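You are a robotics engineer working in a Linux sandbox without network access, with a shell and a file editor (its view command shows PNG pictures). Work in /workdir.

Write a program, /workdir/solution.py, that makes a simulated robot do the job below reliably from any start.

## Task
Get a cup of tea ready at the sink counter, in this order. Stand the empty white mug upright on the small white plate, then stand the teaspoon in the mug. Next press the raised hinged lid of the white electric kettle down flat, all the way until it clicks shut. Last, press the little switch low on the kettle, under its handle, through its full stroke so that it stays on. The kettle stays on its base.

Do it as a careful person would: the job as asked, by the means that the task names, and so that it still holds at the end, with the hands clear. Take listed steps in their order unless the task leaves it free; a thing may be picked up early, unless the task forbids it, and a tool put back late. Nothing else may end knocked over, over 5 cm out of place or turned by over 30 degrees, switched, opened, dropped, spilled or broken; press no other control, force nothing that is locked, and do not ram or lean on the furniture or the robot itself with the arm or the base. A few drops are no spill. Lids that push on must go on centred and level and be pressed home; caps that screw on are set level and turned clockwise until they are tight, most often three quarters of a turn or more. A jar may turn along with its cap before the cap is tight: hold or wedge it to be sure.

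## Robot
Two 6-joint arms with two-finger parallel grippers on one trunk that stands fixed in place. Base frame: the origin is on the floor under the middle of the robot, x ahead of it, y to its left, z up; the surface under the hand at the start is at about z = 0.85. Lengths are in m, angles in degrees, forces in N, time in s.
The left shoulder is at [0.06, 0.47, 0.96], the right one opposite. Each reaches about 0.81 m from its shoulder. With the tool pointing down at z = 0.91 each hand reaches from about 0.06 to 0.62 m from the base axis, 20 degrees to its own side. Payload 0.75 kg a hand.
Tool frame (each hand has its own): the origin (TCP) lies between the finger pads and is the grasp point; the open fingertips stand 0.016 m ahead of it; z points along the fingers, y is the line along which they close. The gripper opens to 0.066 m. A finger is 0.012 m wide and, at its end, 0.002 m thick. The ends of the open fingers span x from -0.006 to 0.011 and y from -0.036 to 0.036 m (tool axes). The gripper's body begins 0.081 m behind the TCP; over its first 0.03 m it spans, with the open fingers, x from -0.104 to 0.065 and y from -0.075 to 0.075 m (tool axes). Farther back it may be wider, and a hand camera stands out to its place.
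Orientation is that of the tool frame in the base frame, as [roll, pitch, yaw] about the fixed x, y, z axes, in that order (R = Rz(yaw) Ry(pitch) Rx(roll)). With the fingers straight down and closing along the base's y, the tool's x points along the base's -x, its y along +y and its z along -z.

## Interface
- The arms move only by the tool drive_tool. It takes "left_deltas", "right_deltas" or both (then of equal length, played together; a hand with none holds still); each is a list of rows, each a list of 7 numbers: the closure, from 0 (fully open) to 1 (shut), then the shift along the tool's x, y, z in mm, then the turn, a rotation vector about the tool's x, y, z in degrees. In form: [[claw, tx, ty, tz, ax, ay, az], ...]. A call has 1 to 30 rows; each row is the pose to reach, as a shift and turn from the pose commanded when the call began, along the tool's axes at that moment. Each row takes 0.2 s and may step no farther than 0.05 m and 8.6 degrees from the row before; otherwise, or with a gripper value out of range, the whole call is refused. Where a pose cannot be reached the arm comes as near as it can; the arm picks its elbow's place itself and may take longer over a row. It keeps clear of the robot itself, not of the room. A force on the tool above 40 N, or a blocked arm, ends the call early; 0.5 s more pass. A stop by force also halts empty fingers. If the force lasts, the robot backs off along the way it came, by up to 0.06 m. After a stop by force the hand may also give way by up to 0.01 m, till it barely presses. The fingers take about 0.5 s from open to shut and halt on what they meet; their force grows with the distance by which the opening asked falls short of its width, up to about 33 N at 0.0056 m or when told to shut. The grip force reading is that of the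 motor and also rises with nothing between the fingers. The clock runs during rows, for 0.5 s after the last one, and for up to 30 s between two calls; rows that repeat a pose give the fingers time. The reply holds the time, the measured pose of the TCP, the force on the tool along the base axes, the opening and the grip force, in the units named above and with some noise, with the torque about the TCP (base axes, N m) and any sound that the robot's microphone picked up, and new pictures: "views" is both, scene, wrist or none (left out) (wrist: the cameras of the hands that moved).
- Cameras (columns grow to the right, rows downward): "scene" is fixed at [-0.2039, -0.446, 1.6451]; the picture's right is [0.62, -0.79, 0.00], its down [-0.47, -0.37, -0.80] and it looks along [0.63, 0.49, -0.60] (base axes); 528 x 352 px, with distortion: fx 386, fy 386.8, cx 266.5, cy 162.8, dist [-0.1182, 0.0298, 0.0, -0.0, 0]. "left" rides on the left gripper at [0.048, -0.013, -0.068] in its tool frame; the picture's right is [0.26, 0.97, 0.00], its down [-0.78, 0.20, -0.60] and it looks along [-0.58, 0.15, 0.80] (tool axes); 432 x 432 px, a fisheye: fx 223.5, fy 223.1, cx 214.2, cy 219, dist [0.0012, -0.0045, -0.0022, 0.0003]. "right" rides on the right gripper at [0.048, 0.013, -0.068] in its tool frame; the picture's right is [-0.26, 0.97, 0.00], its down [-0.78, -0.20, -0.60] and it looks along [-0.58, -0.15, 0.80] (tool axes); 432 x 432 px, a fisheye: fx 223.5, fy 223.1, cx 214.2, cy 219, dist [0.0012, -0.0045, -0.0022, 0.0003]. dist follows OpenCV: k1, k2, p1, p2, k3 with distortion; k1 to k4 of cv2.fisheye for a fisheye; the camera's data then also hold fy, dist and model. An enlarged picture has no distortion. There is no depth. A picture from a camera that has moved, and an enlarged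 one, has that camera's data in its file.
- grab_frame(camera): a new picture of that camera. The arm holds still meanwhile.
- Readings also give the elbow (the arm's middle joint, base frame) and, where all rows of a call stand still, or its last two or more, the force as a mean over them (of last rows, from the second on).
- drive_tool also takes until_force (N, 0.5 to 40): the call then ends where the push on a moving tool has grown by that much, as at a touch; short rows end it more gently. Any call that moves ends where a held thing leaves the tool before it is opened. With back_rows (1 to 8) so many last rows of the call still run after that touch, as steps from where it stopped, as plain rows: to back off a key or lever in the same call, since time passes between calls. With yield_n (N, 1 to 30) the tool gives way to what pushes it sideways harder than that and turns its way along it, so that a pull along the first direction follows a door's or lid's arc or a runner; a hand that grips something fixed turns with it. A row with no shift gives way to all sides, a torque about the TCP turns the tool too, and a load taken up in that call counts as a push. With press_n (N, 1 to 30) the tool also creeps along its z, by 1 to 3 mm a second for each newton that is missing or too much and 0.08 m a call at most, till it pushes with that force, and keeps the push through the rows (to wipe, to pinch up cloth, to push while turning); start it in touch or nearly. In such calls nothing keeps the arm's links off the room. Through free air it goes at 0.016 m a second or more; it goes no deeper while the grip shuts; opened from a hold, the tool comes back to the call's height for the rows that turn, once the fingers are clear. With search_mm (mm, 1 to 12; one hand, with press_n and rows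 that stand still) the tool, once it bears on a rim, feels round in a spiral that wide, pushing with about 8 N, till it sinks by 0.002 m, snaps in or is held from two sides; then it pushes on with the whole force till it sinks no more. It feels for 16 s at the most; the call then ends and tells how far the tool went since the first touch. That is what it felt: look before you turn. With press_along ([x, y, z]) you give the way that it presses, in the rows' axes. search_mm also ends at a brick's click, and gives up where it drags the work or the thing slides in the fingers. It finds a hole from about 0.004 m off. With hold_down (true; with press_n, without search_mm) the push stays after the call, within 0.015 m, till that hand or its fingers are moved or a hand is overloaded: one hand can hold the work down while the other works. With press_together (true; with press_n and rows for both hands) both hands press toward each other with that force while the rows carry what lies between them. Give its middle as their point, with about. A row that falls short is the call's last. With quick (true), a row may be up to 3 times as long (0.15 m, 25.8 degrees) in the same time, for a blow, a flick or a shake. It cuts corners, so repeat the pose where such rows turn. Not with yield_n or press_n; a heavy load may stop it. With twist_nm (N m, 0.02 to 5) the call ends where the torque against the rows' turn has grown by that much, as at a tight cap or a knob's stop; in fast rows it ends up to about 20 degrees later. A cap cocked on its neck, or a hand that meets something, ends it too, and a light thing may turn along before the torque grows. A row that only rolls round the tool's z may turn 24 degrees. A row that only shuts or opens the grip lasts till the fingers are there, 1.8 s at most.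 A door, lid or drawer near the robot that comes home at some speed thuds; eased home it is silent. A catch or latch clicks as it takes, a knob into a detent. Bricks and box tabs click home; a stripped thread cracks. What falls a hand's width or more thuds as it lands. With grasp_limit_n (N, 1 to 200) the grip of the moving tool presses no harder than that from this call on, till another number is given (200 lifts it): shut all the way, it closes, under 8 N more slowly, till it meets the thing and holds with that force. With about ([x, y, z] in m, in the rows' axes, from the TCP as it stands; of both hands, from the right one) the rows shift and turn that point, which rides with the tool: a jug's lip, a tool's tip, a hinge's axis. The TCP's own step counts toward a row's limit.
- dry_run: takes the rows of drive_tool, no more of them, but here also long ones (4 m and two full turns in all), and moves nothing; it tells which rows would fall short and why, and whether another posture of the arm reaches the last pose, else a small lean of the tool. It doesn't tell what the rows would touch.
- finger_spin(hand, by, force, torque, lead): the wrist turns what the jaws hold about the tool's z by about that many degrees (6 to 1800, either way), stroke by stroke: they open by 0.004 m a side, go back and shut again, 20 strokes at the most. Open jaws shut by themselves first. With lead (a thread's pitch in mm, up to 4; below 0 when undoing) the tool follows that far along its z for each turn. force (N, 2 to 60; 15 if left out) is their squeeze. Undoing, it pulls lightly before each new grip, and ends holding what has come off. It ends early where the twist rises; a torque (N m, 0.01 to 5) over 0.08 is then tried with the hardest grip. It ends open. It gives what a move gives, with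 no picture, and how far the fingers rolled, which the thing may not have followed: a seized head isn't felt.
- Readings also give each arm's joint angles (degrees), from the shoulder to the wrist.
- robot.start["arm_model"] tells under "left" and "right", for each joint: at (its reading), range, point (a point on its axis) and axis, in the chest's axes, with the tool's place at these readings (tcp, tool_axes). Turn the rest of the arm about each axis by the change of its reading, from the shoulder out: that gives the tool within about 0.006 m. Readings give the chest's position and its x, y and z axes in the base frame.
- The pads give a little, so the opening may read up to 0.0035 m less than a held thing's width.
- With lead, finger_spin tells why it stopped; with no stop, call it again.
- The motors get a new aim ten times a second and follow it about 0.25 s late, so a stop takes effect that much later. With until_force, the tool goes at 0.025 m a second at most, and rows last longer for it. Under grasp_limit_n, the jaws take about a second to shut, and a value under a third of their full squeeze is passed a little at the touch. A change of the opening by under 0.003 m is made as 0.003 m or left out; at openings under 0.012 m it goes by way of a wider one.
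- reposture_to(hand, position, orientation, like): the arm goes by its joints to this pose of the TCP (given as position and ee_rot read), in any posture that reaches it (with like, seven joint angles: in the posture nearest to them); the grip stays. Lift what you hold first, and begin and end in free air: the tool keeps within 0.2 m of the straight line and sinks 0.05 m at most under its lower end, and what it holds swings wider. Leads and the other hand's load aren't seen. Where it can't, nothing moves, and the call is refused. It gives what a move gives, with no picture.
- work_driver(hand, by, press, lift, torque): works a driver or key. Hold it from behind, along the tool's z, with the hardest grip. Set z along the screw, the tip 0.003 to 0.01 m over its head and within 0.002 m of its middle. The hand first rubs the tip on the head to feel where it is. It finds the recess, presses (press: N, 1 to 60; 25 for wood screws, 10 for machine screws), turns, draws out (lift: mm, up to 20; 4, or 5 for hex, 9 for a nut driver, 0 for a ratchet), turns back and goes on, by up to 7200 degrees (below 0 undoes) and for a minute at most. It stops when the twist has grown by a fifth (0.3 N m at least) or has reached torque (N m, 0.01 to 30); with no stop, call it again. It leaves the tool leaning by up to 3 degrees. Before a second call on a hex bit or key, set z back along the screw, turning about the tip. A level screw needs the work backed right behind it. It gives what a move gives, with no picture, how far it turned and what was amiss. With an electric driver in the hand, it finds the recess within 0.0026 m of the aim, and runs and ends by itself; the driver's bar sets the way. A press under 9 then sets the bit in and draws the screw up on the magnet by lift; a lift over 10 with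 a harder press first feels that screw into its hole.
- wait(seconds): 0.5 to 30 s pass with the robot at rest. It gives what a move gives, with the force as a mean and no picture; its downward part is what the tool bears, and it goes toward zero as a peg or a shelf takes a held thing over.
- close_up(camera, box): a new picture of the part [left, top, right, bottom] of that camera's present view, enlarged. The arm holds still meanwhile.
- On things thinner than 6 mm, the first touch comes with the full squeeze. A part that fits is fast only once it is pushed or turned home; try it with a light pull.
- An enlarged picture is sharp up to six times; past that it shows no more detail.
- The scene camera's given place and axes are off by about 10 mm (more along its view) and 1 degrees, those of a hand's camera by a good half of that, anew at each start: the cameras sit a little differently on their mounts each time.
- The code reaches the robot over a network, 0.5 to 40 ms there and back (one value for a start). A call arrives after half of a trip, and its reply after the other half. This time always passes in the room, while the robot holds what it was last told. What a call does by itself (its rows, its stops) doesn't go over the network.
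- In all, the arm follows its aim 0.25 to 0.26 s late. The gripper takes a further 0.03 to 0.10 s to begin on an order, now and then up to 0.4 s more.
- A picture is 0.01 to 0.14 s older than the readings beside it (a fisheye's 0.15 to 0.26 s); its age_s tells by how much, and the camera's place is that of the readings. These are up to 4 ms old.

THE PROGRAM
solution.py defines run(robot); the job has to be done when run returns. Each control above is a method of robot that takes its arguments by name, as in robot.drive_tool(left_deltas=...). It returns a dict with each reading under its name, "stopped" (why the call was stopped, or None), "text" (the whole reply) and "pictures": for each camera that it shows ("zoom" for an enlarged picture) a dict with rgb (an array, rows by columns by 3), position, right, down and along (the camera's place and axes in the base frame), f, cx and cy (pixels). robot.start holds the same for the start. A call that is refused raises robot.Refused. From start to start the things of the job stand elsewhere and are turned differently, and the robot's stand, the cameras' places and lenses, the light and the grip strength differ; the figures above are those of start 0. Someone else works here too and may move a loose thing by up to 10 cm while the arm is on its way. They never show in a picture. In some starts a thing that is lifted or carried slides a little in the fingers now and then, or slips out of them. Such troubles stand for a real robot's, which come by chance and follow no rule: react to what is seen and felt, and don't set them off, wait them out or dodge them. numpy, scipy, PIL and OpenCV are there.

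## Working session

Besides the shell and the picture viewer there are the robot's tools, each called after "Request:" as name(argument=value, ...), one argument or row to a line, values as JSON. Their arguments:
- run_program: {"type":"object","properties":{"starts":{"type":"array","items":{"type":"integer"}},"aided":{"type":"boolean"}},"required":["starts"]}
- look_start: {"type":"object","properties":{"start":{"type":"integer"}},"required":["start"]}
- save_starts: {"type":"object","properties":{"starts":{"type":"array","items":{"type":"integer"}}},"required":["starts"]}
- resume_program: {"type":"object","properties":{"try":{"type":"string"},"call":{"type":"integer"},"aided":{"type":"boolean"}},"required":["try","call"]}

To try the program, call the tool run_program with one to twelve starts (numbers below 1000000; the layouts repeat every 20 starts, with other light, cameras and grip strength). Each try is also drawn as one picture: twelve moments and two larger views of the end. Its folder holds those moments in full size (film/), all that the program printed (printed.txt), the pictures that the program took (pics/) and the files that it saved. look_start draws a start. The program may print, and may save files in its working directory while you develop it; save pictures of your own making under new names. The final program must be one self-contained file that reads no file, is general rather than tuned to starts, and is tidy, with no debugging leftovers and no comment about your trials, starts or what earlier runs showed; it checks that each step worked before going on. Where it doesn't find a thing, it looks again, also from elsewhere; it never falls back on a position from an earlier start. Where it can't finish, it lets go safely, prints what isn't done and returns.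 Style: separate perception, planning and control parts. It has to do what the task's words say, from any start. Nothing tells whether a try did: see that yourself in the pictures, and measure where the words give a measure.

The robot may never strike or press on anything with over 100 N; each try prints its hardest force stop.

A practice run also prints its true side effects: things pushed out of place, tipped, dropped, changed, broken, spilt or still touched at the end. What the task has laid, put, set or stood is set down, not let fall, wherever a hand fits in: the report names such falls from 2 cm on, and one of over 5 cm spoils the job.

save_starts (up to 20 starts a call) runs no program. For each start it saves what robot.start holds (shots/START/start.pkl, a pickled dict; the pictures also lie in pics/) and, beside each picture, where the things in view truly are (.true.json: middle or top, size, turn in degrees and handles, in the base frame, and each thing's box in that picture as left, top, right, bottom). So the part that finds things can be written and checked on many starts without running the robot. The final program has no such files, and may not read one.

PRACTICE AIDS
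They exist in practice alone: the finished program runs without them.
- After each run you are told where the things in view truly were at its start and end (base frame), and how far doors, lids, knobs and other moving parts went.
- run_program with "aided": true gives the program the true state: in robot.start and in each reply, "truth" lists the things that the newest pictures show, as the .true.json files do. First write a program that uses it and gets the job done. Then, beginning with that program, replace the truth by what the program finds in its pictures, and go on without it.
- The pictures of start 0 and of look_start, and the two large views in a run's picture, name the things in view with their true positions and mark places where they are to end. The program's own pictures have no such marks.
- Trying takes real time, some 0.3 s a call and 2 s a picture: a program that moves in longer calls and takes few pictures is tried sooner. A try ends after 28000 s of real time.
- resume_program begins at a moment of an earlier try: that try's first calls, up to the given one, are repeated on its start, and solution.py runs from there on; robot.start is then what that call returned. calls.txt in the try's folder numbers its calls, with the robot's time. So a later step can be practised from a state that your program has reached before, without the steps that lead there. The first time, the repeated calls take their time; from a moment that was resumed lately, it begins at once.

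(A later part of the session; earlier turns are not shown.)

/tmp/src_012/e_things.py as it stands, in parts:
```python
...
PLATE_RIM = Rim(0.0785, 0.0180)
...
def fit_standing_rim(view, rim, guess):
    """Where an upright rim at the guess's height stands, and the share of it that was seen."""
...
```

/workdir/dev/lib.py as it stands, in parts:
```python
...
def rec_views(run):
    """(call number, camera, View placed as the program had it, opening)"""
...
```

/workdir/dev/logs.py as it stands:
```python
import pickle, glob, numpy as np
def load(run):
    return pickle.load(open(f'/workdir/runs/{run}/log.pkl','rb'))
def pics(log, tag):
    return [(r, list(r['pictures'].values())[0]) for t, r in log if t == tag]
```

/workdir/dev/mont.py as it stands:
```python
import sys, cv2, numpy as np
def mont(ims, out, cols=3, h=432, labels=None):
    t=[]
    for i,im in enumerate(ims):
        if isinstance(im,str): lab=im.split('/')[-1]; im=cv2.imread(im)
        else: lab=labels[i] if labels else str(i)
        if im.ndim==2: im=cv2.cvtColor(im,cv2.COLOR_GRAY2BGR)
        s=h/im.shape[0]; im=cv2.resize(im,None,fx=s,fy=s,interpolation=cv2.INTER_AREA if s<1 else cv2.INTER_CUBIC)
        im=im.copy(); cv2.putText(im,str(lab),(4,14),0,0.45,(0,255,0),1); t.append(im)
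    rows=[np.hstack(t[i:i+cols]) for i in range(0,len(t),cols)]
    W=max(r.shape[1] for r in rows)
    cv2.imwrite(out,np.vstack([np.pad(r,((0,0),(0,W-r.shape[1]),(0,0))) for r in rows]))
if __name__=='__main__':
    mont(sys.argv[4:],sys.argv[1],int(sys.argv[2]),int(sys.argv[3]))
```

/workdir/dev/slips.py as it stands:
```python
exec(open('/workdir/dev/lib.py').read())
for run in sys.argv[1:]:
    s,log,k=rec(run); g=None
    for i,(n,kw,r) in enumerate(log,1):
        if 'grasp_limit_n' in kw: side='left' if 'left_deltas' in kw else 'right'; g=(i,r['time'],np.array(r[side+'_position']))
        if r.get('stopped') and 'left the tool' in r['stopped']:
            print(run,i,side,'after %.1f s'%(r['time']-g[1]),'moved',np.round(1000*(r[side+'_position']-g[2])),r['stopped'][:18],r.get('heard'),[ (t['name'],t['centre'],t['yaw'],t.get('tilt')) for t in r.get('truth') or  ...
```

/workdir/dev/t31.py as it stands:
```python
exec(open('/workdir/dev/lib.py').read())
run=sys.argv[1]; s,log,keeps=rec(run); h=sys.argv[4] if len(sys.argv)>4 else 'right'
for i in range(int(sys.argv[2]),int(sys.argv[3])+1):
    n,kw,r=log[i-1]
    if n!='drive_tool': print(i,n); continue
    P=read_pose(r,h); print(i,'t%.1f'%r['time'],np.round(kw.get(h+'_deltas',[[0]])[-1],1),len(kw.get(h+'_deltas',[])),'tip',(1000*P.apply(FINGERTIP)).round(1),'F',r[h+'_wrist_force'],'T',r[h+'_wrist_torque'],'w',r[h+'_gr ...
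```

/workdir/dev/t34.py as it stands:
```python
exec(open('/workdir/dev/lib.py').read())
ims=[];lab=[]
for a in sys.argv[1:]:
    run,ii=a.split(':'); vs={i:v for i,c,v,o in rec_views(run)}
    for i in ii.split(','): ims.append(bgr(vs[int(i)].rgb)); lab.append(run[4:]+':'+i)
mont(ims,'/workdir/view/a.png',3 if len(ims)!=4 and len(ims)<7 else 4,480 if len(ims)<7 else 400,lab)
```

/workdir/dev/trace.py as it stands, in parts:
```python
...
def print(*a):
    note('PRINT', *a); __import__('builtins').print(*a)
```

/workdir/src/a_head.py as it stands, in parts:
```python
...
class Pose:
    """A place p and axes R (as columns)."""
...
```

```bash
cd /workdir && cat runs/017_start950/notes.txt | cut -c1-200
```

```text
[8] mount [11.3, 0.6, -2.7, 0.0, 0.3, 0.4]
[16] mount [-8.7, -2.2, 8.2, 0.5, 0.1, 0.2]
[22] scene [17.5, 0.1, -10.1, -0.3, -0.0, -0.2]
[22] find_jug_flank -0.569
[24] refine_kettle P[578.1, -76.4, 850.0]h-78z[0.0, 0.0, 1.0]
[24] find_kettle P[578.1, -76.4, 850.0]h-78z[0.0, 0.0, 1.0]
[24]   rim plate [349.9, -147.9, 850.0] [1.0, 1.0, 0.0]
[24]   rim mug  [0.15, 0.15, 0.0]
[24] find_mug None
[24]   rim mug  [0.0, 0.0, 1.0]
[24] find_mug Mug[507.2, 194.5, 850.0] None
[24]     match 1.63 [0, 0, 0, 0, 0, 1]
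[24]     match 1.46 [2, 1, 0, 0, 0, -2]
[24]     match 2.18 [0, 0, 0, 0, 0, -2]
[24] find_spoon P[488.9, -268.1, 850.0]h-158z[0.0, 0.0, 1.0]
[24] > stand_mug_on_plate
[24] plan_mug_onto_plate Move left tilt 18 y+1 top -52 -76 m0.88
[30]   sight l 446 [-6, 4, -2, 0, 4, 1] tip [535, 212, 1003] open 66.0
[30]   rim mug  [1.0]
[30] find_mug Mug[506.0, 193.6, 850.0] 20.0
[30] plan_mug_onto_plate Move left tilt 18 y-1 top -12 -36 m0.88
[40]   sight l 550 [0, -1, 0, 0, 0, 0] tip [504, 157, 1006] open 66.0
[40]   rim mug  [1.0]
[40] find_mug Mug[506.3, 193.7, 850.0] 20.0
[48]   sight l 297 [0, 0, 0, 0, 0, 0] tip [504, 158, 953] open 34.0
[48]   rim mug  [1.0]
[48] find_mug Mug[506.2, 193.9, 850.0] 20.0
[54]   sight l 257 [0, 0, 0, 0, 0, 0] tip [504, 157, 933] open 34.0
[54]   rim mug  [1.0]
[54] find_mug Mug[506.2, 194.1, 850.0] 20.0
[60]   sight l 188 [0, 0, 0, 0, 0, 0] tip [504, 157, 908] open 34.0
[60]   rim mug  [1.0]
[60] find_mug Mug[506.3, 194.2, 850.0] 20.0
[67]   sight l 160 [0, 1, 0, 0, 0, 0] tip [504, 158, 940] open 2.6
[67] held P[507.0, 194.6, 960.7]h-0z[-0.06, -0.0, 1.0] moved [1.2, 0.4, 0.9, 0.5, -3.3, 0.0] 0.98 1
[71]   sight l None [0, 0, 0, 0, 0, 0] tip [342, -7, 941] open 2.6
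[71] held P[359.3, 25.6, 961.7]h-24z[-0.07, 0.02, 1.0] moved [0.0, 0.1, 0.0, -0.1, 0.1, -0.0] 0.98 1
[76]   sight l None [0, 0, 0, 0, 0, 0] tip [342, -8, 922] open 2.6
[76] held P[360.6, 24.0, 942.6]h-25z[0.0, -0.0, 1.0] moved [0.0, 0.0, -0.0, -0.0, 0.0, -0.0] 0.98 1
[86] press 61.5 61.7/5 59.2/3 58.1/5 57.3/9
[95]   rim plate [349.9, -148.0, 850.0] [1.0, 1.0, 0.0]
[95]   rim mug  [0.16, 0.15, 0.0]
[95] find_mug None
[95]   rim mug  [0.5, 1.0, 1.0]
[95] find_mug Mug[363.8, 27.1, 850.0] 350.0
[95] plan_mug_onto_plate Move right tilt 18 y+1 top 39 28 m0.88
[104]   sight r 469 [-4, -10, -5, -1, 2, -2] tip [343, 52, 995] open 66.0
[104]   rim mug  [1.0]
[104] find_mug Mug[363.2, 26.3, 850.0] 350.0
[112]   sight r 369 [1, 3, 0, 0, 0, 0] tip [347, 60, 954] open 34.0
[112]   rim mug  [1.0]
[112] find_mug Mug[363.1, 26.2, 850.0] None
[117]   sight r 322 [1, 1, 0, 0, 0, 0] tip [345, 58, 934] open 34.0
[117]   rim mug  [1.0]
[117] find_mug Mug[363.1, 26.1, 850.0] 310.0
[123]   sight r 228 [0, 1, 0, 0, 0, 0] tip [345, 58, 908] open 34.0
[123]   rim mug  [1.0]
[123] find_mug Mug[363.1, 25.9, 850.0] None
[128]   sight r 331 [-1, -1, 0, 0, 0, 0] tip [344, 58, 941] open 2.3
[128] held P[364.8, 27.6, 944.1]h0z[0.11, 0.04, 0.99] moved [3.2, 2.0, -15.7, -2.5, 6.3, -0.0] 1.0 1
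[132]   sight r 454 [6, 5, 5, 0, 0, 0] tip [344, -111, 947] open 2.3
[132] held P[358.8, -145.5, 950.0]h-11z[0.11, 0.01, 0.99] moved [0.2, -0.1, -0.5, -0.1, -0.2, 0.0] 1.0 1
[139]   sight r 480 [0, 0, 0, 0, 0, 0] tip [335, -114, 943] open 2.3
[139] held P[350.3, -148.7, 946.7]h-10z[0.0, 0.01, 1.0] moved [0.1, 0.0, -0.3, -0.2, 0.2, -0.0] 1.0 1
[140] PRINT Beginning this step again, because the plate is not where it was.
[140] > let_go
[146] press 75.0 74.3/20
[157]   rim plate [353.9, -44.7, 850.0] [0.75, 0.75, 0.46]
[157]   rim mug  [0.19, 0.21, 0.3]
[157] find_mug None
[157]   rim mug  [0.29, 0.19, 0.17]
[157] find_mug None
[160]   sight l 296 [5, -1, 0, 0, 1, 0] tip [339, 221, 1035] open 29.7
[160]   rim mug  [0.0]
[160] find_mug None
[160]   rim mug  [0.26]
[160] find_mug None
[163]   sight l 303 [1, -1, 3, 0, 0, 0] tip [297, 53, 1034] open 29.7
[163]   rim mug  [0.26]
[163] find_mug None
[163]   rim mug  [0.41]
[163] find_mug None
[171]   sight r 417 [7, 1, 4, 0, 0, 0] tip [341, -348, 1034] open 34.3
[171]   rim mug  [0.33]
[171] find_mug None
[171]   rim mug  [0.1]
[171] find_mug None
[174]   sight r 428 [-3, 0, 1, 0, 0, 0] tip [294, -123, 1028] open 34.3
[174]   rim mug  [0.35]
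[174] find_mug None
[174]   rim mug  [0.15]
[174] find_mug None
[176] PRINT Not done, because the mug was not found: standing the mug on the plate; standing the spoon in the mug; shutting the kettle's lid; switching the kettle on; making sure of mug and spoon
[176] > withdraw
[176] > let_go
```

View /workdir/runs/017_start950/film.png

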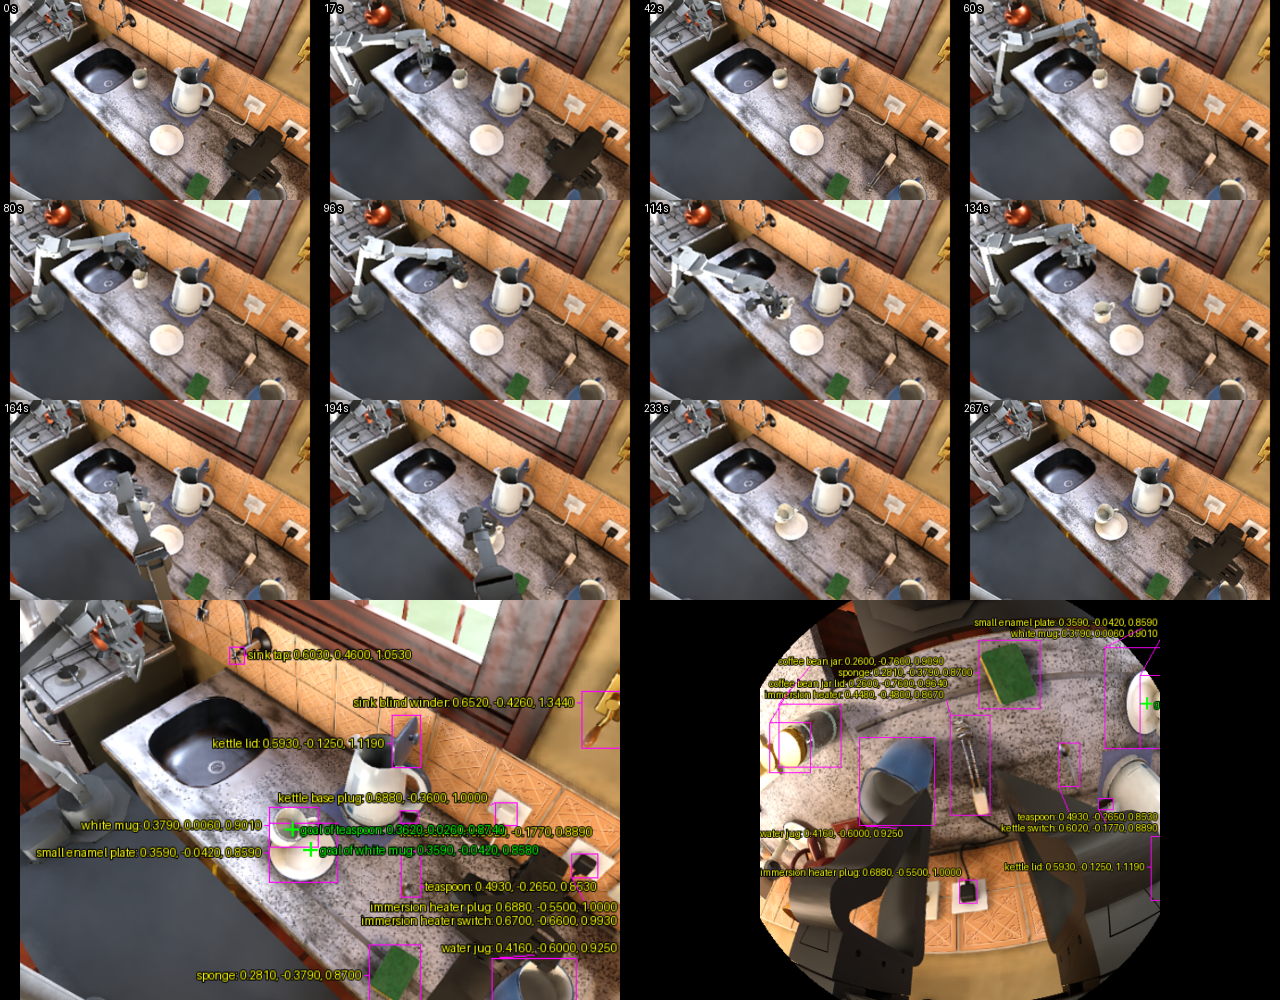

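```bash
cd /workdir && rm -f view/a.png && python dev/t34.py 017_start950:123,128,132,139,140,156 ; python dev/t31.py 017_start950 123 150 right | cut -c1-220
```

```text
123 grab_frame
124 t181.9 [1. 0. 0. 0. 0. 0. 0.] 6 tip [348.6  70.1 912.2] F [-7.2, -16.5, 1.2] T [0.12, -0.14, 0.04] w 0.0043 30.6 None
125 t183.8 [  1.   14.2   1.2 -47.7   0.7   1.7  -0.4] 7 tip [347.4  68.  933.1] F [-0.9, -1.3, -8.7] T [0.3, -0.14, 0.03] w 0.004 31.0 None
126 t185.0 [ 1.   0.6 -1.7 -6.8  0.1  0.8 -0. ] 3 tip [347.5  69.8 944.7] F [13.4, 28.3, 3.2] T [-0.31, 0.17, -0.04] w 0.0023 30.5 None
127 t185.7 [1. 0. 0. 0. 0. 0. 0.] 1 tip [347.5  69.7 944.8] F [13.3, 27.7, 3.6] T [-0.32, 0.17, 0.0] w 0.0023 30.9 None
128 grab_frame
129 t189.5 [  1.  -54.3  69.5 -19.   -2.2  -0.3   5.5] 14 tip [348.7 -21.2 950. ] F [9.6, 20.6, 0.5] T [-0.29, 0.21, -0.11] w 0.0023 30.8 None
130 t192.4 [  1.  -42.5  62.7 -16.   -1.9   0.1   5. ] 12 tip [348.2 -99.8 950.6] F [9.6, 15.6, -0.9] T [-0.22, 0.26, -0.07] w 0.0023 31.0 None
131 t193.1 [1. 0. 0. 0. 0. 0. 0.] 1 tip [348.3 -99.9 950.8] F [9.4, 15.5, -0.8] T [-0.25, 0.31, -0.09] w 0.0023 30.8 None
132 grab_frame
133 close_up
134 t194.8 [  1.  -11.5  -3.4  -3.5  -1.5   6.2  -1.1] 3 tip [ 339.7 -103.4  952.6] F [10.2, 15.3, -1.6] T [-0.24, 0.26, -0.15] w 0.0023 30.7 None
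135 t195.7 [ 1.  -2.8 -3.   9.3 -0.7 -1.2 -0.9] 2 tip [ 337.5 -101.9  954.4] F [-5.7, -13.0, -4.5] T [0.39, -0.01, 0.12] w 0.0023 30.7 None
136 t196.6 [ 1.  -0.9 -0.3  6.5  0.2 -0.6  0. ] 2 tip [ 338.3 -101.9  950.1] F [-6.7, -9.4, 0.0] T [-0.3, 0.14, -0.09] w 0.0023 31.2 None
137 t197.5 [ 1.  -1.5  1.3  2.4 -0.7 -0.5  0.2] 2 tip [ 338.7 -102.5  947.1] F [-7.5, -12.6, -5.2] T [0.35, -0.08, 0.14] w 0.0023 30.9 None
138 t198.2 [1. 0. 0. 0. 0. 0. 0.] 1 tip [ 338.8 -102.5  947.2] F [-6.3, -10.9, -3.1] T [0.33, -0.07, 0.12] w 0.0023 31.1 None
139 grab_frame
140 close_up
141 t199.7 [  1.    6.5  -2.4 -13.4   1.2   2.    0.2] 2 tip [ 338.7 -101.3  948.1] F [1.4, 1.5, -6.5] T [-0.22, 0.06, -0.05] w 0.0023 31.3 None
142 t203.0 [  1.   27.2 -47.   30.7   2.2  -8.2  -3.1] 14 tip [347.  -40.6 944.8] F [-8.3, -15.5, -4.0] T [0.29, -0.1, 0.04] w 0.0023 30.9 None
143 t206.6 [  1.   50.6 -78.9  18.8   2.1   0.   -5.8] 14 tip [346.8  56.7 941. ] F [-9.9, -23.6, -5.3] T [0.28, -0.25, -0.01] w 0.0023 31.2 None
144 t209.5 [  1.   -3.2 -10.   36.   -0.   -0.2  -0.4] 12 tip [341.9  80.6 926.5] F [3.3, 16.0, 19.0] T [-0.19, -0.15, 0.0] w 0.0033 31.0 None
145 t210.4 [ 1.   0.4 -0.8  2.8  0.2  0.4 -0. ] 2 tip [340.9  81.6 925.8] F [4.5, 19.3, 20.3] T [-0.53, 0.2, -0.11] w 0.0036 30.4 None
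146 t211.1 [ 1.   0.8 -0.  -2.1  0.   0.   0. ] 1 tip [341.   81.6 925.9] F [1.8, 11.2, 16.8] T [-0.24, -0.01, -0.11] w 0.0036 31.2 None
147 t212.8 [0.5 0.  0.  0.  0.  0.  0. ] 4 tip [341.6  81.2 926.5] F [-2.2, -8.6, -3.1] T [0.34, -0.09, 0.05] w 0.0343 0.2 None
148 t215.3 [  0.5   7.5  -2.8 -91.5   1.    2.    0.1] 10 tip [325.7  57.  970.8] F [4.4, 9.3, -4.1] T [0.29, -0.21, 0.05] w 0.0343 0.1 None
149 t218.7 [   0.5  -21.2  221.6 -110.8   -9.5   -2.2   75.6] 14 tip [ 428.8 -155.4 1067.4] F [13.1, 13.0, 3.8] T [0.25, -0.28, 0.03] w 0.0343 0.1 None
150 t222.0 [  0.5 106.6 153.8 -82.8  -8.3   5.3  74.2] 14 tip [ 403.3 -358.9 1120.9] F [15.1, 6.1, 8.3] T [0.03, -0.36, 0.01] w 0.0343 0.0 None
```

View /workdir/view/a.png

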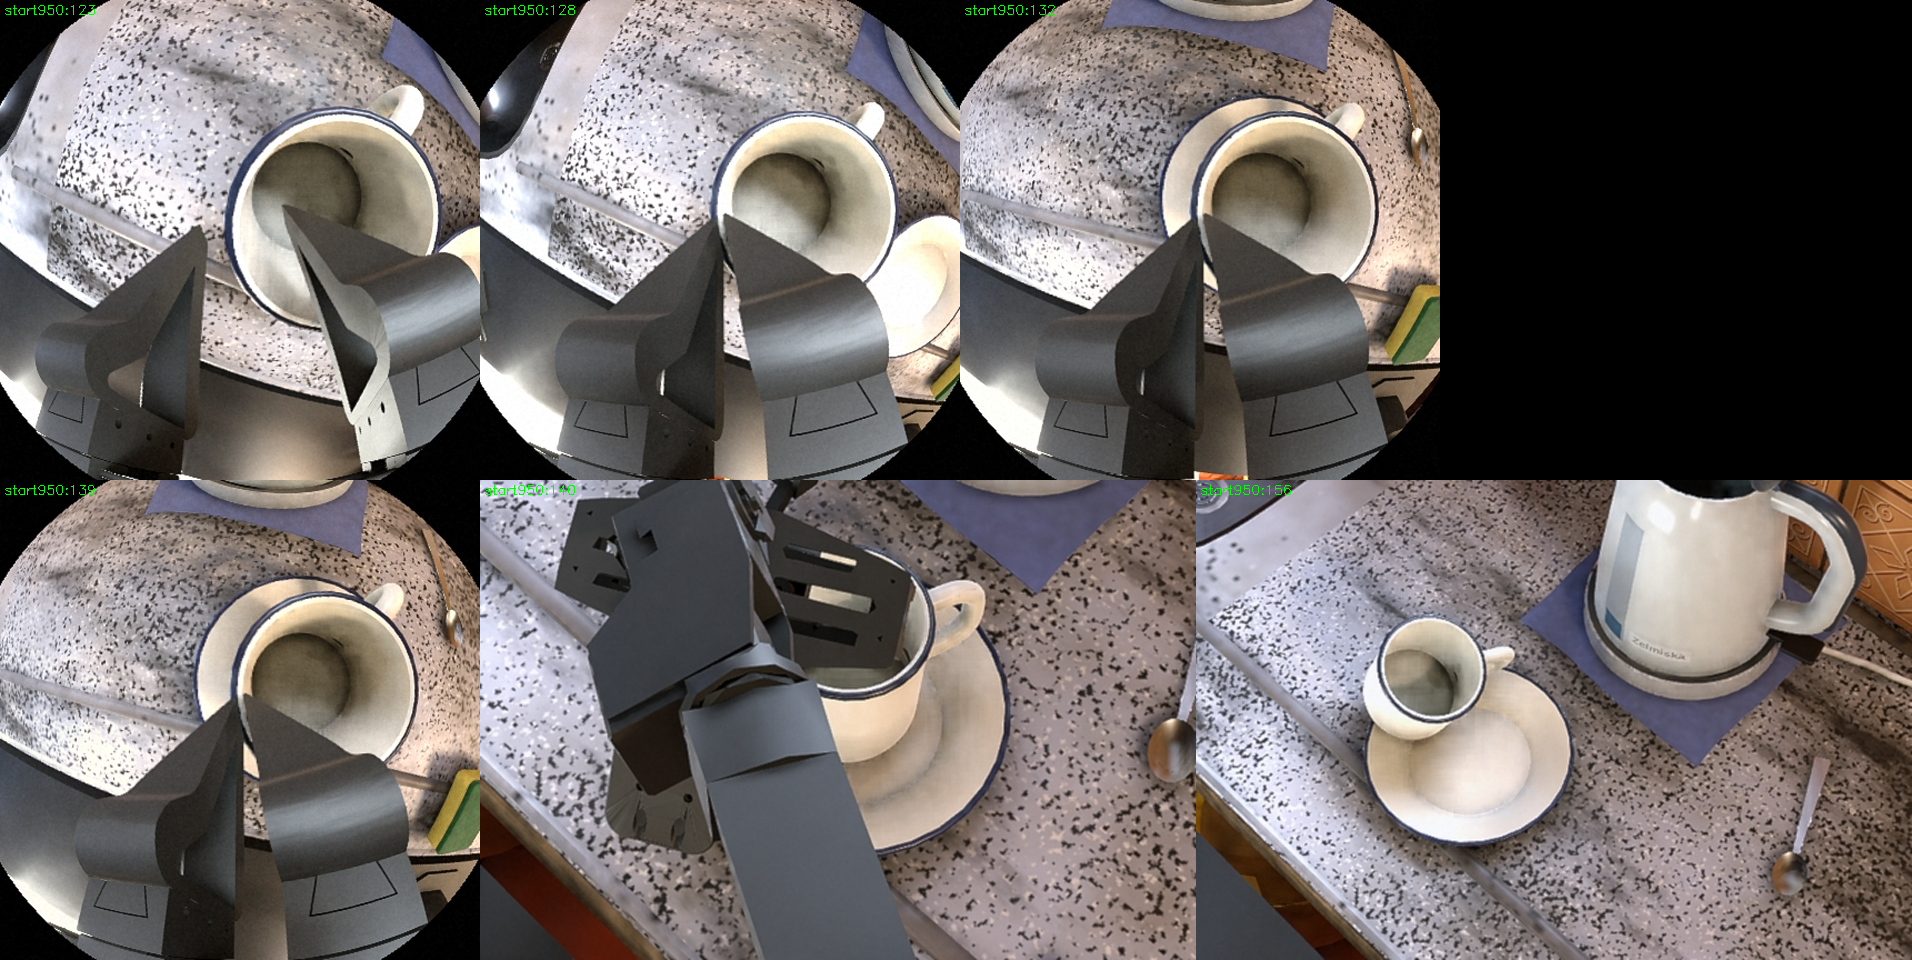

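```bash
cd /workdir && cat > dev/t60.py <<'E'
exec(open('/workdir/dev/lib.py').read())
vs={i:v for i,c,v,o in rec_views('017_start950')}
rim=Pose(np.array([.3499,-.148,.868]),np.eye(3))
for i in (128,132,133,139,140):
    m,s=fit_standing_rim(vs[i],PLATE_RIM,rim); print(i,m,s)
E
python dev/t60.py; echo; cut -c1-200 runs/017_start928/notes.txt | sed -n '/> stand_spoon/,$p'
```

```text
128 [ 0.35  -0.148  0.868] 0.6458333333333334
132 [ 0.34  -0.155  0.868] 0.0
133 [ 0.35  -0.153  0.868] 0.375
139 [ 0.341 -0.155  0.868] 0.0
140 [ 0.351 -0.149  0.868] 0.09375

[108] > stand_spoon_in_mug
[108] > stand_mug_on_plate
[108]     match -0.01 [-18, 13, 3, 6, -3, 48]
[108] find_standing_spoon None
[108]     match 1.68 [0, 0, 0, 0, 0, 1]
[108] refind_spoon P[474.9, -235.8, 850.0]h-31z[0.0, 0.0, 1.0]
[108] pick right m0.80 skew 0 pitch 0 [33.0, 27.0, 89.0, -0.0, 64.0, 64.0]
[116]   sight r 344 [-1, -4, 0, 0, 0, -2] tip [440, -218, 915] open 66.0
[116]     match 1.55 [0, -2, 0, 0, 0, 0]
[116] refind_spoon P[475.4, -237.5, 850.0]h-31z[0.0, 0.0, 1.0]
[122]   sight r 254 [0, 0, 0, 0, 0, 0] tip [440, -216, 885] open 66.0
[122]     match 1.81 [1, -1, 0, 0, 0, -1]
[122] refind_spoon P[476.4, -238.2, 850.0]h-32z[0.0, 0.0, 1.0]
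[127]   sight r 113 [0, 0, 0, 0, 0, 0] tip [442, -217, 860] open 33.9
[137] press 4.7 2.7/2 1.3/1 0.1/4 0.0/16
[141] !! None stopped in row 6 (right hand): the held thing left the tool; the commanded pose is now the measured one
[141] PRINT Beginning this step again, because the right arm met something, or lost what it held.
[141] > let_go
[150]   rim plate [353.5, -67.6, 850.0] [0.7, 0.76, 0.52]
[150]   rim mug  [0.92, 1.0, 1.0]
[150] find_mug Mug[351.7, -68.6, 856.0] 170.0
[150] > stand_mug_on_plate
[150]     match -0.02 [-18, 13, 3, 6, -3, 48]
[150] find_standing_spoon None
[150]     match 0.32 [4, 2, 0, 0, 0, -5]
[150] refind_spoon None
[150]     match 1.31 [0, 0, 0, 0, 0, 0]
[150]     match 1.34 [0, 0, 0, 0, 0, 0]
[150]     match 1.47 [0, 0, 0, 0, 0, 0]
[150]     match 1.48 [0, 0, 0, 0, 0, 0]
[150]     match 1.31 [2, 0, 0, 0, 0, -2]
[150]     match 1.06 [2, 0, 0, 0, 0, 3]
[150]     match 1.17 [0, 0, 0, 0, 0, 0]
[150]     match 1.17 [-1, 1, 0, 0, 0, -2]
[150]     match 1.55 [0, 1, 0, 0, 0, 0]
[150]     match 1.14 [-2, -2, 0, 0, 0, 1]
[150] find_spoon None
[156]   sight r 314 [3, 2, 0, 0, 0, 0] tip [335, -350, 1027] open 0.0
[156]     match 0.03 [12, 0, 5, 6, -2, -15]
[156] find_standing_spoon None
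[156]     match 0.00 [-6, 1, 0, 0, 0, -1]
[156] refind_spoon None
[156]     match 1.33 [-1, 1, 0, 0, 0, 3]
[156]     match 0.98 [0, 0, 0, 0, 0, 0]
[156]     match 1.21 [0, 0, 0, 0, 0, -1]
[156]     match 1.20 [0, 0, 0, 0, 0, 0]
[156]     match 1.26 [0, 0, 0, 0, 0, -1]
[156] find_spoon None
[159]   sight r 445 [-3, 0, 1, 0, 0, 0] tip [292, -124, 1026] open 0.0
[159]     match 0.00 [-5, -11, -6, -6, 11, -27]
[159] find_standing_spoon None
[159]     match 0.37 [10, 2, 0, 0, 0, -5]
[159] refind_spoon None
[159]     match 1.27 [3, 0, 0, 0, 0, -2]
[159]     match 1.23 [-1, 0, 0, 0, 0, -3]
[159]     match 0.71 [0, 0, 0, 0, 0, 0]
[159]     match 0.92 [0, 0, 0, 0, 0, 0]
[159]     match 0.74 [0, 0, 0, 0, 0, -1]
[159] find_spoon None
[164]   sight l 239 [4, -3, 1, 0, 1, 0] tip [339, 220, 1034] open 30.0
[164]     match 0.00 [-2, 1, -2, 0, 0, -6]
[164] find_standing_spoon None
[164]     match 0.00 [-11, -1, 0, 0, 0, -6]
[164] refind_spoon None
[164]     match 1.17 [0, 0, 0, 0, 0, 0]
[164]     match 1.23 [0, 0, 0, 0, 0, 1]
[164]     match 1.30 [-2, -1, 0, 0, 0, -1]
[164]     match 1.32 [0, 0, 0, 0, 0, 1]
[164]     match 1.00 [0, 0, 0, 0, 0, 0]
[164]     match 1.19 [-2, 0, 0, 0, 0, -3]
[164] find_spoon None
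[167]   sight l 412 [1, -1, 3, 0, 0, 0] tip [296, 52, 1033] open 30.0
[167]     match 0.02 [4, 26, 1, 0, 0, 99]
[167] find_standing_spoon None
[167]     match 0.47 [6, -2, 0, 0, 0, 6]
[167] refind_spoon None
[167]     match 1.07 [-1, 1, 0, 0, 0, 1]
[167]     match 1.11 [0, 0, 0, 0, 0, 0]
[167]     match 1.25 [0, 0, 0, 0, 0, -1]
[167]     match 0.99 [0, 0, 0, 0, 0, 1]
[167]     match 0.95 [1, 1, 0, 0, 0, 0]
[167]     match 0.72 [0, 0, 0, 0, 0, 0]
[167]     match 0.79 [1, 2, 0, 0, 0, -3]
[167]     match 0.77 [0, 0, 0, 0, 0, -1]
[167]     match 0.83 [0, 1, 0, 0, 0, 1]
[167]     match 0.88 [-2, -1, 0, 0, 0, -2]
[167] find_spoon None
[169] PRINT Not done, because the spoon was not found: standing the spoon in the mug; shutting the kettle's lid; switching the kettle on; making sure of mug and spoon
[169] > withdraw
[169] > let_go
```

View /workdir/runs/017_start928/film.png

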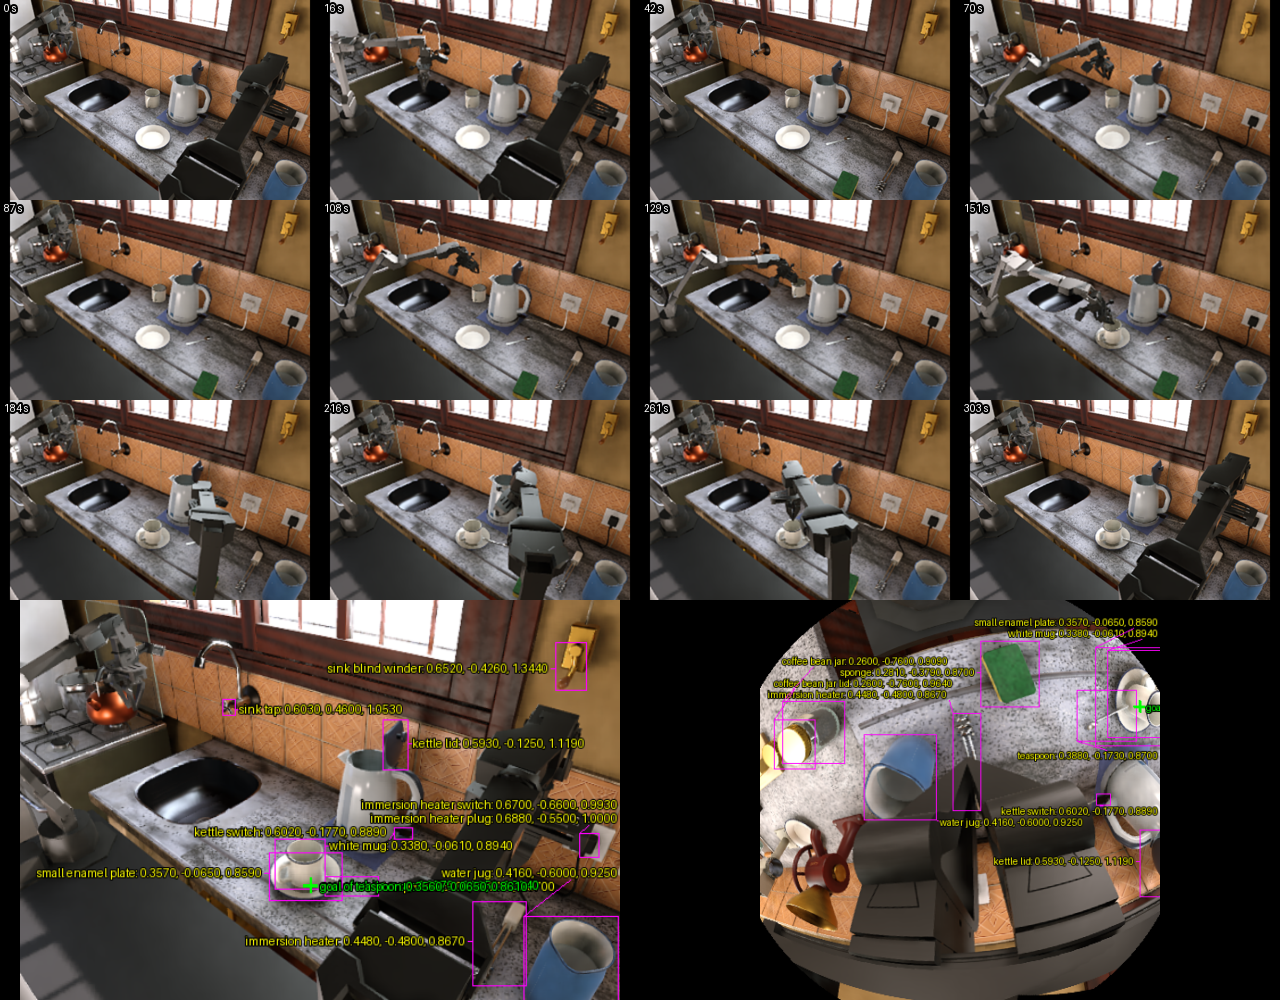

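```bash
cd /workdir && rm -f view/a.png && python dev/t34.py 017_start928:127,148,149,156,159,167 ; python dev/t31.py 017_start928 132 143 right | cut -c1-260; python dev/slips.py $(ls runs | grep -E '^01[0-7]_') 2>&1 | tail -40
```

```text
132 t200.5 [ 0.5 -0.7 -7.4  3.   1.2  0.2  0.2] 2 tip [ 442.4 -211.9  854.8] F [14.5, 10.6, -3.1] T [0.16, -0.07, -0.06] w 0.0339 0.1 None
133 t201.4 [ 0.5  0.7 -1.2 16.5  1.2  0.6 -0. ] 2 tip [ 442.2 -213.   852.8] F [-3.7, -1.2, 1.6] T [0.11, -0.27, -0.01] w 0.0339 0.1 None
134 t202.3 [ 0.5  2.   4.7 -0.  -0.4  0.2  0.2] 2 tip [ 442.1 -212.6  851.4] F [-7.0, -5.0, 1.4] T [-0.22, 0.25, 0.1] w 0.0339 0.0 None
135 t203.2 [ 0.5 -0.3  1.6  2.  -0.2 -0.1 -0.4] 2 tip [ 442.  -211.6  850.2] F [-12.6, -9.4, 3.7] T [-0.18, 0.12, 0.0] w 0.0342 1.4 None
136 t204.1 [ 0.5  0.3 -4.   4.9  0.6 -0.1 -0.3] 2 tip [ 442.6 -211.2  850.1] F [5.3, 3.2, 16.0] T [-0.59, 0.64, -0.11] w 0.0351 3.3 None
137 t204.8 [ 0.5 -0.   0.  -3.   0.   0.   0. ] 1 tip [ 442.5 -211.3  850.1] F [4.0, 3.2, 13.3] T [-0.45, 0.35, -0.09] w 0.0348 2.9 None
138 t206.8 [1. 0. 0. 0. 0. 0. 0.] 6 tip [ 442.1 -212.7  849.9] F [-4.9, -4.2, 5.8] T [-0.26, 0.23, -0.01] w 0.0117 33.3 None
139 t208.9 [  1.   -0.5   4.3 -58.7  -2.   -0.6   0.8] 8 tip [ 441.2 -210.4  886.8] F [0.0, 0.3, -8.1] T [0.13, -0.33, 0.0] w 0.0117 33.0 None
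140 t211.4 [ 1.   0.   0.   0.  -0.   0.  46.5] 10 tip [ 445.2 -206.6  890.9] F [-0.1, 0.4, -6.0] T [0.08, -0.22, 0.03] w 0.0117 33.2 None
141 t213.7 [   1.    77.1 -101.8 -108.1   -2.7   29.8    8.7] 8 tip [ 347.9 -156.4  988.4] F [-3.7, -2.2, -2.7] T [0.26, -0.19, -0.14] w 0.0 25.7 stopped in row 6 (right hand): the held thing left the tool; the commanded pose is now the measured one
142 t216.2 [  1.    2.    0.5 -78.3  -1.    0.3  -0.2] 10 tip [ 350.4 -185.8 1050.6] F [-0.1, 1.0, -7.2] T [0.26, -0.17, -0.11] w 0.0 26.6 None
143 t219.5 [   1.  -152.8  -30.  -155.6    9.   -18.9  -64.9] 14 tip [ 336.8 -403.2 1120.6] F [1.5, 2.3, -8.5] T [0.19, -0.31, -0.03] w 0.0 25.5 None
010_start10 59 left after 6.5 s moved [-32. -37.  39.] stopped in row 7 ( None [('white mug', [0.519, 0.19, 0.889], 28.0, 0), ('teaspoon', [0.493, -0.265, 0.853], -158.0, 0)]
010_start10 257 right after 6.2 s moved [-41. -10.  92.] stopped in row 3 ( None [('white mug', [0.375, -0.148, 0.894], -13.0, 0), ('teaspoon', [0.493, -0.198, 0.853], -177.0, 0)]
010_start15 175 right after 2.3 s moved [-3. -1. 20.] stopped in row 6 ( None [('white mug', [0.355, -0.189, 0.895], -87.0, 2), ('teaspoon', [0.501, -0.315, 0.853], 138.0, 0)]
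011_start15 50 left after 6.3 s moved [  2. -48.  38.] stopped in row 6 ( None []
017_start928 141 right after 6.9 s moved [-98.  47. 134.] stopped in row 6 ( None []
```

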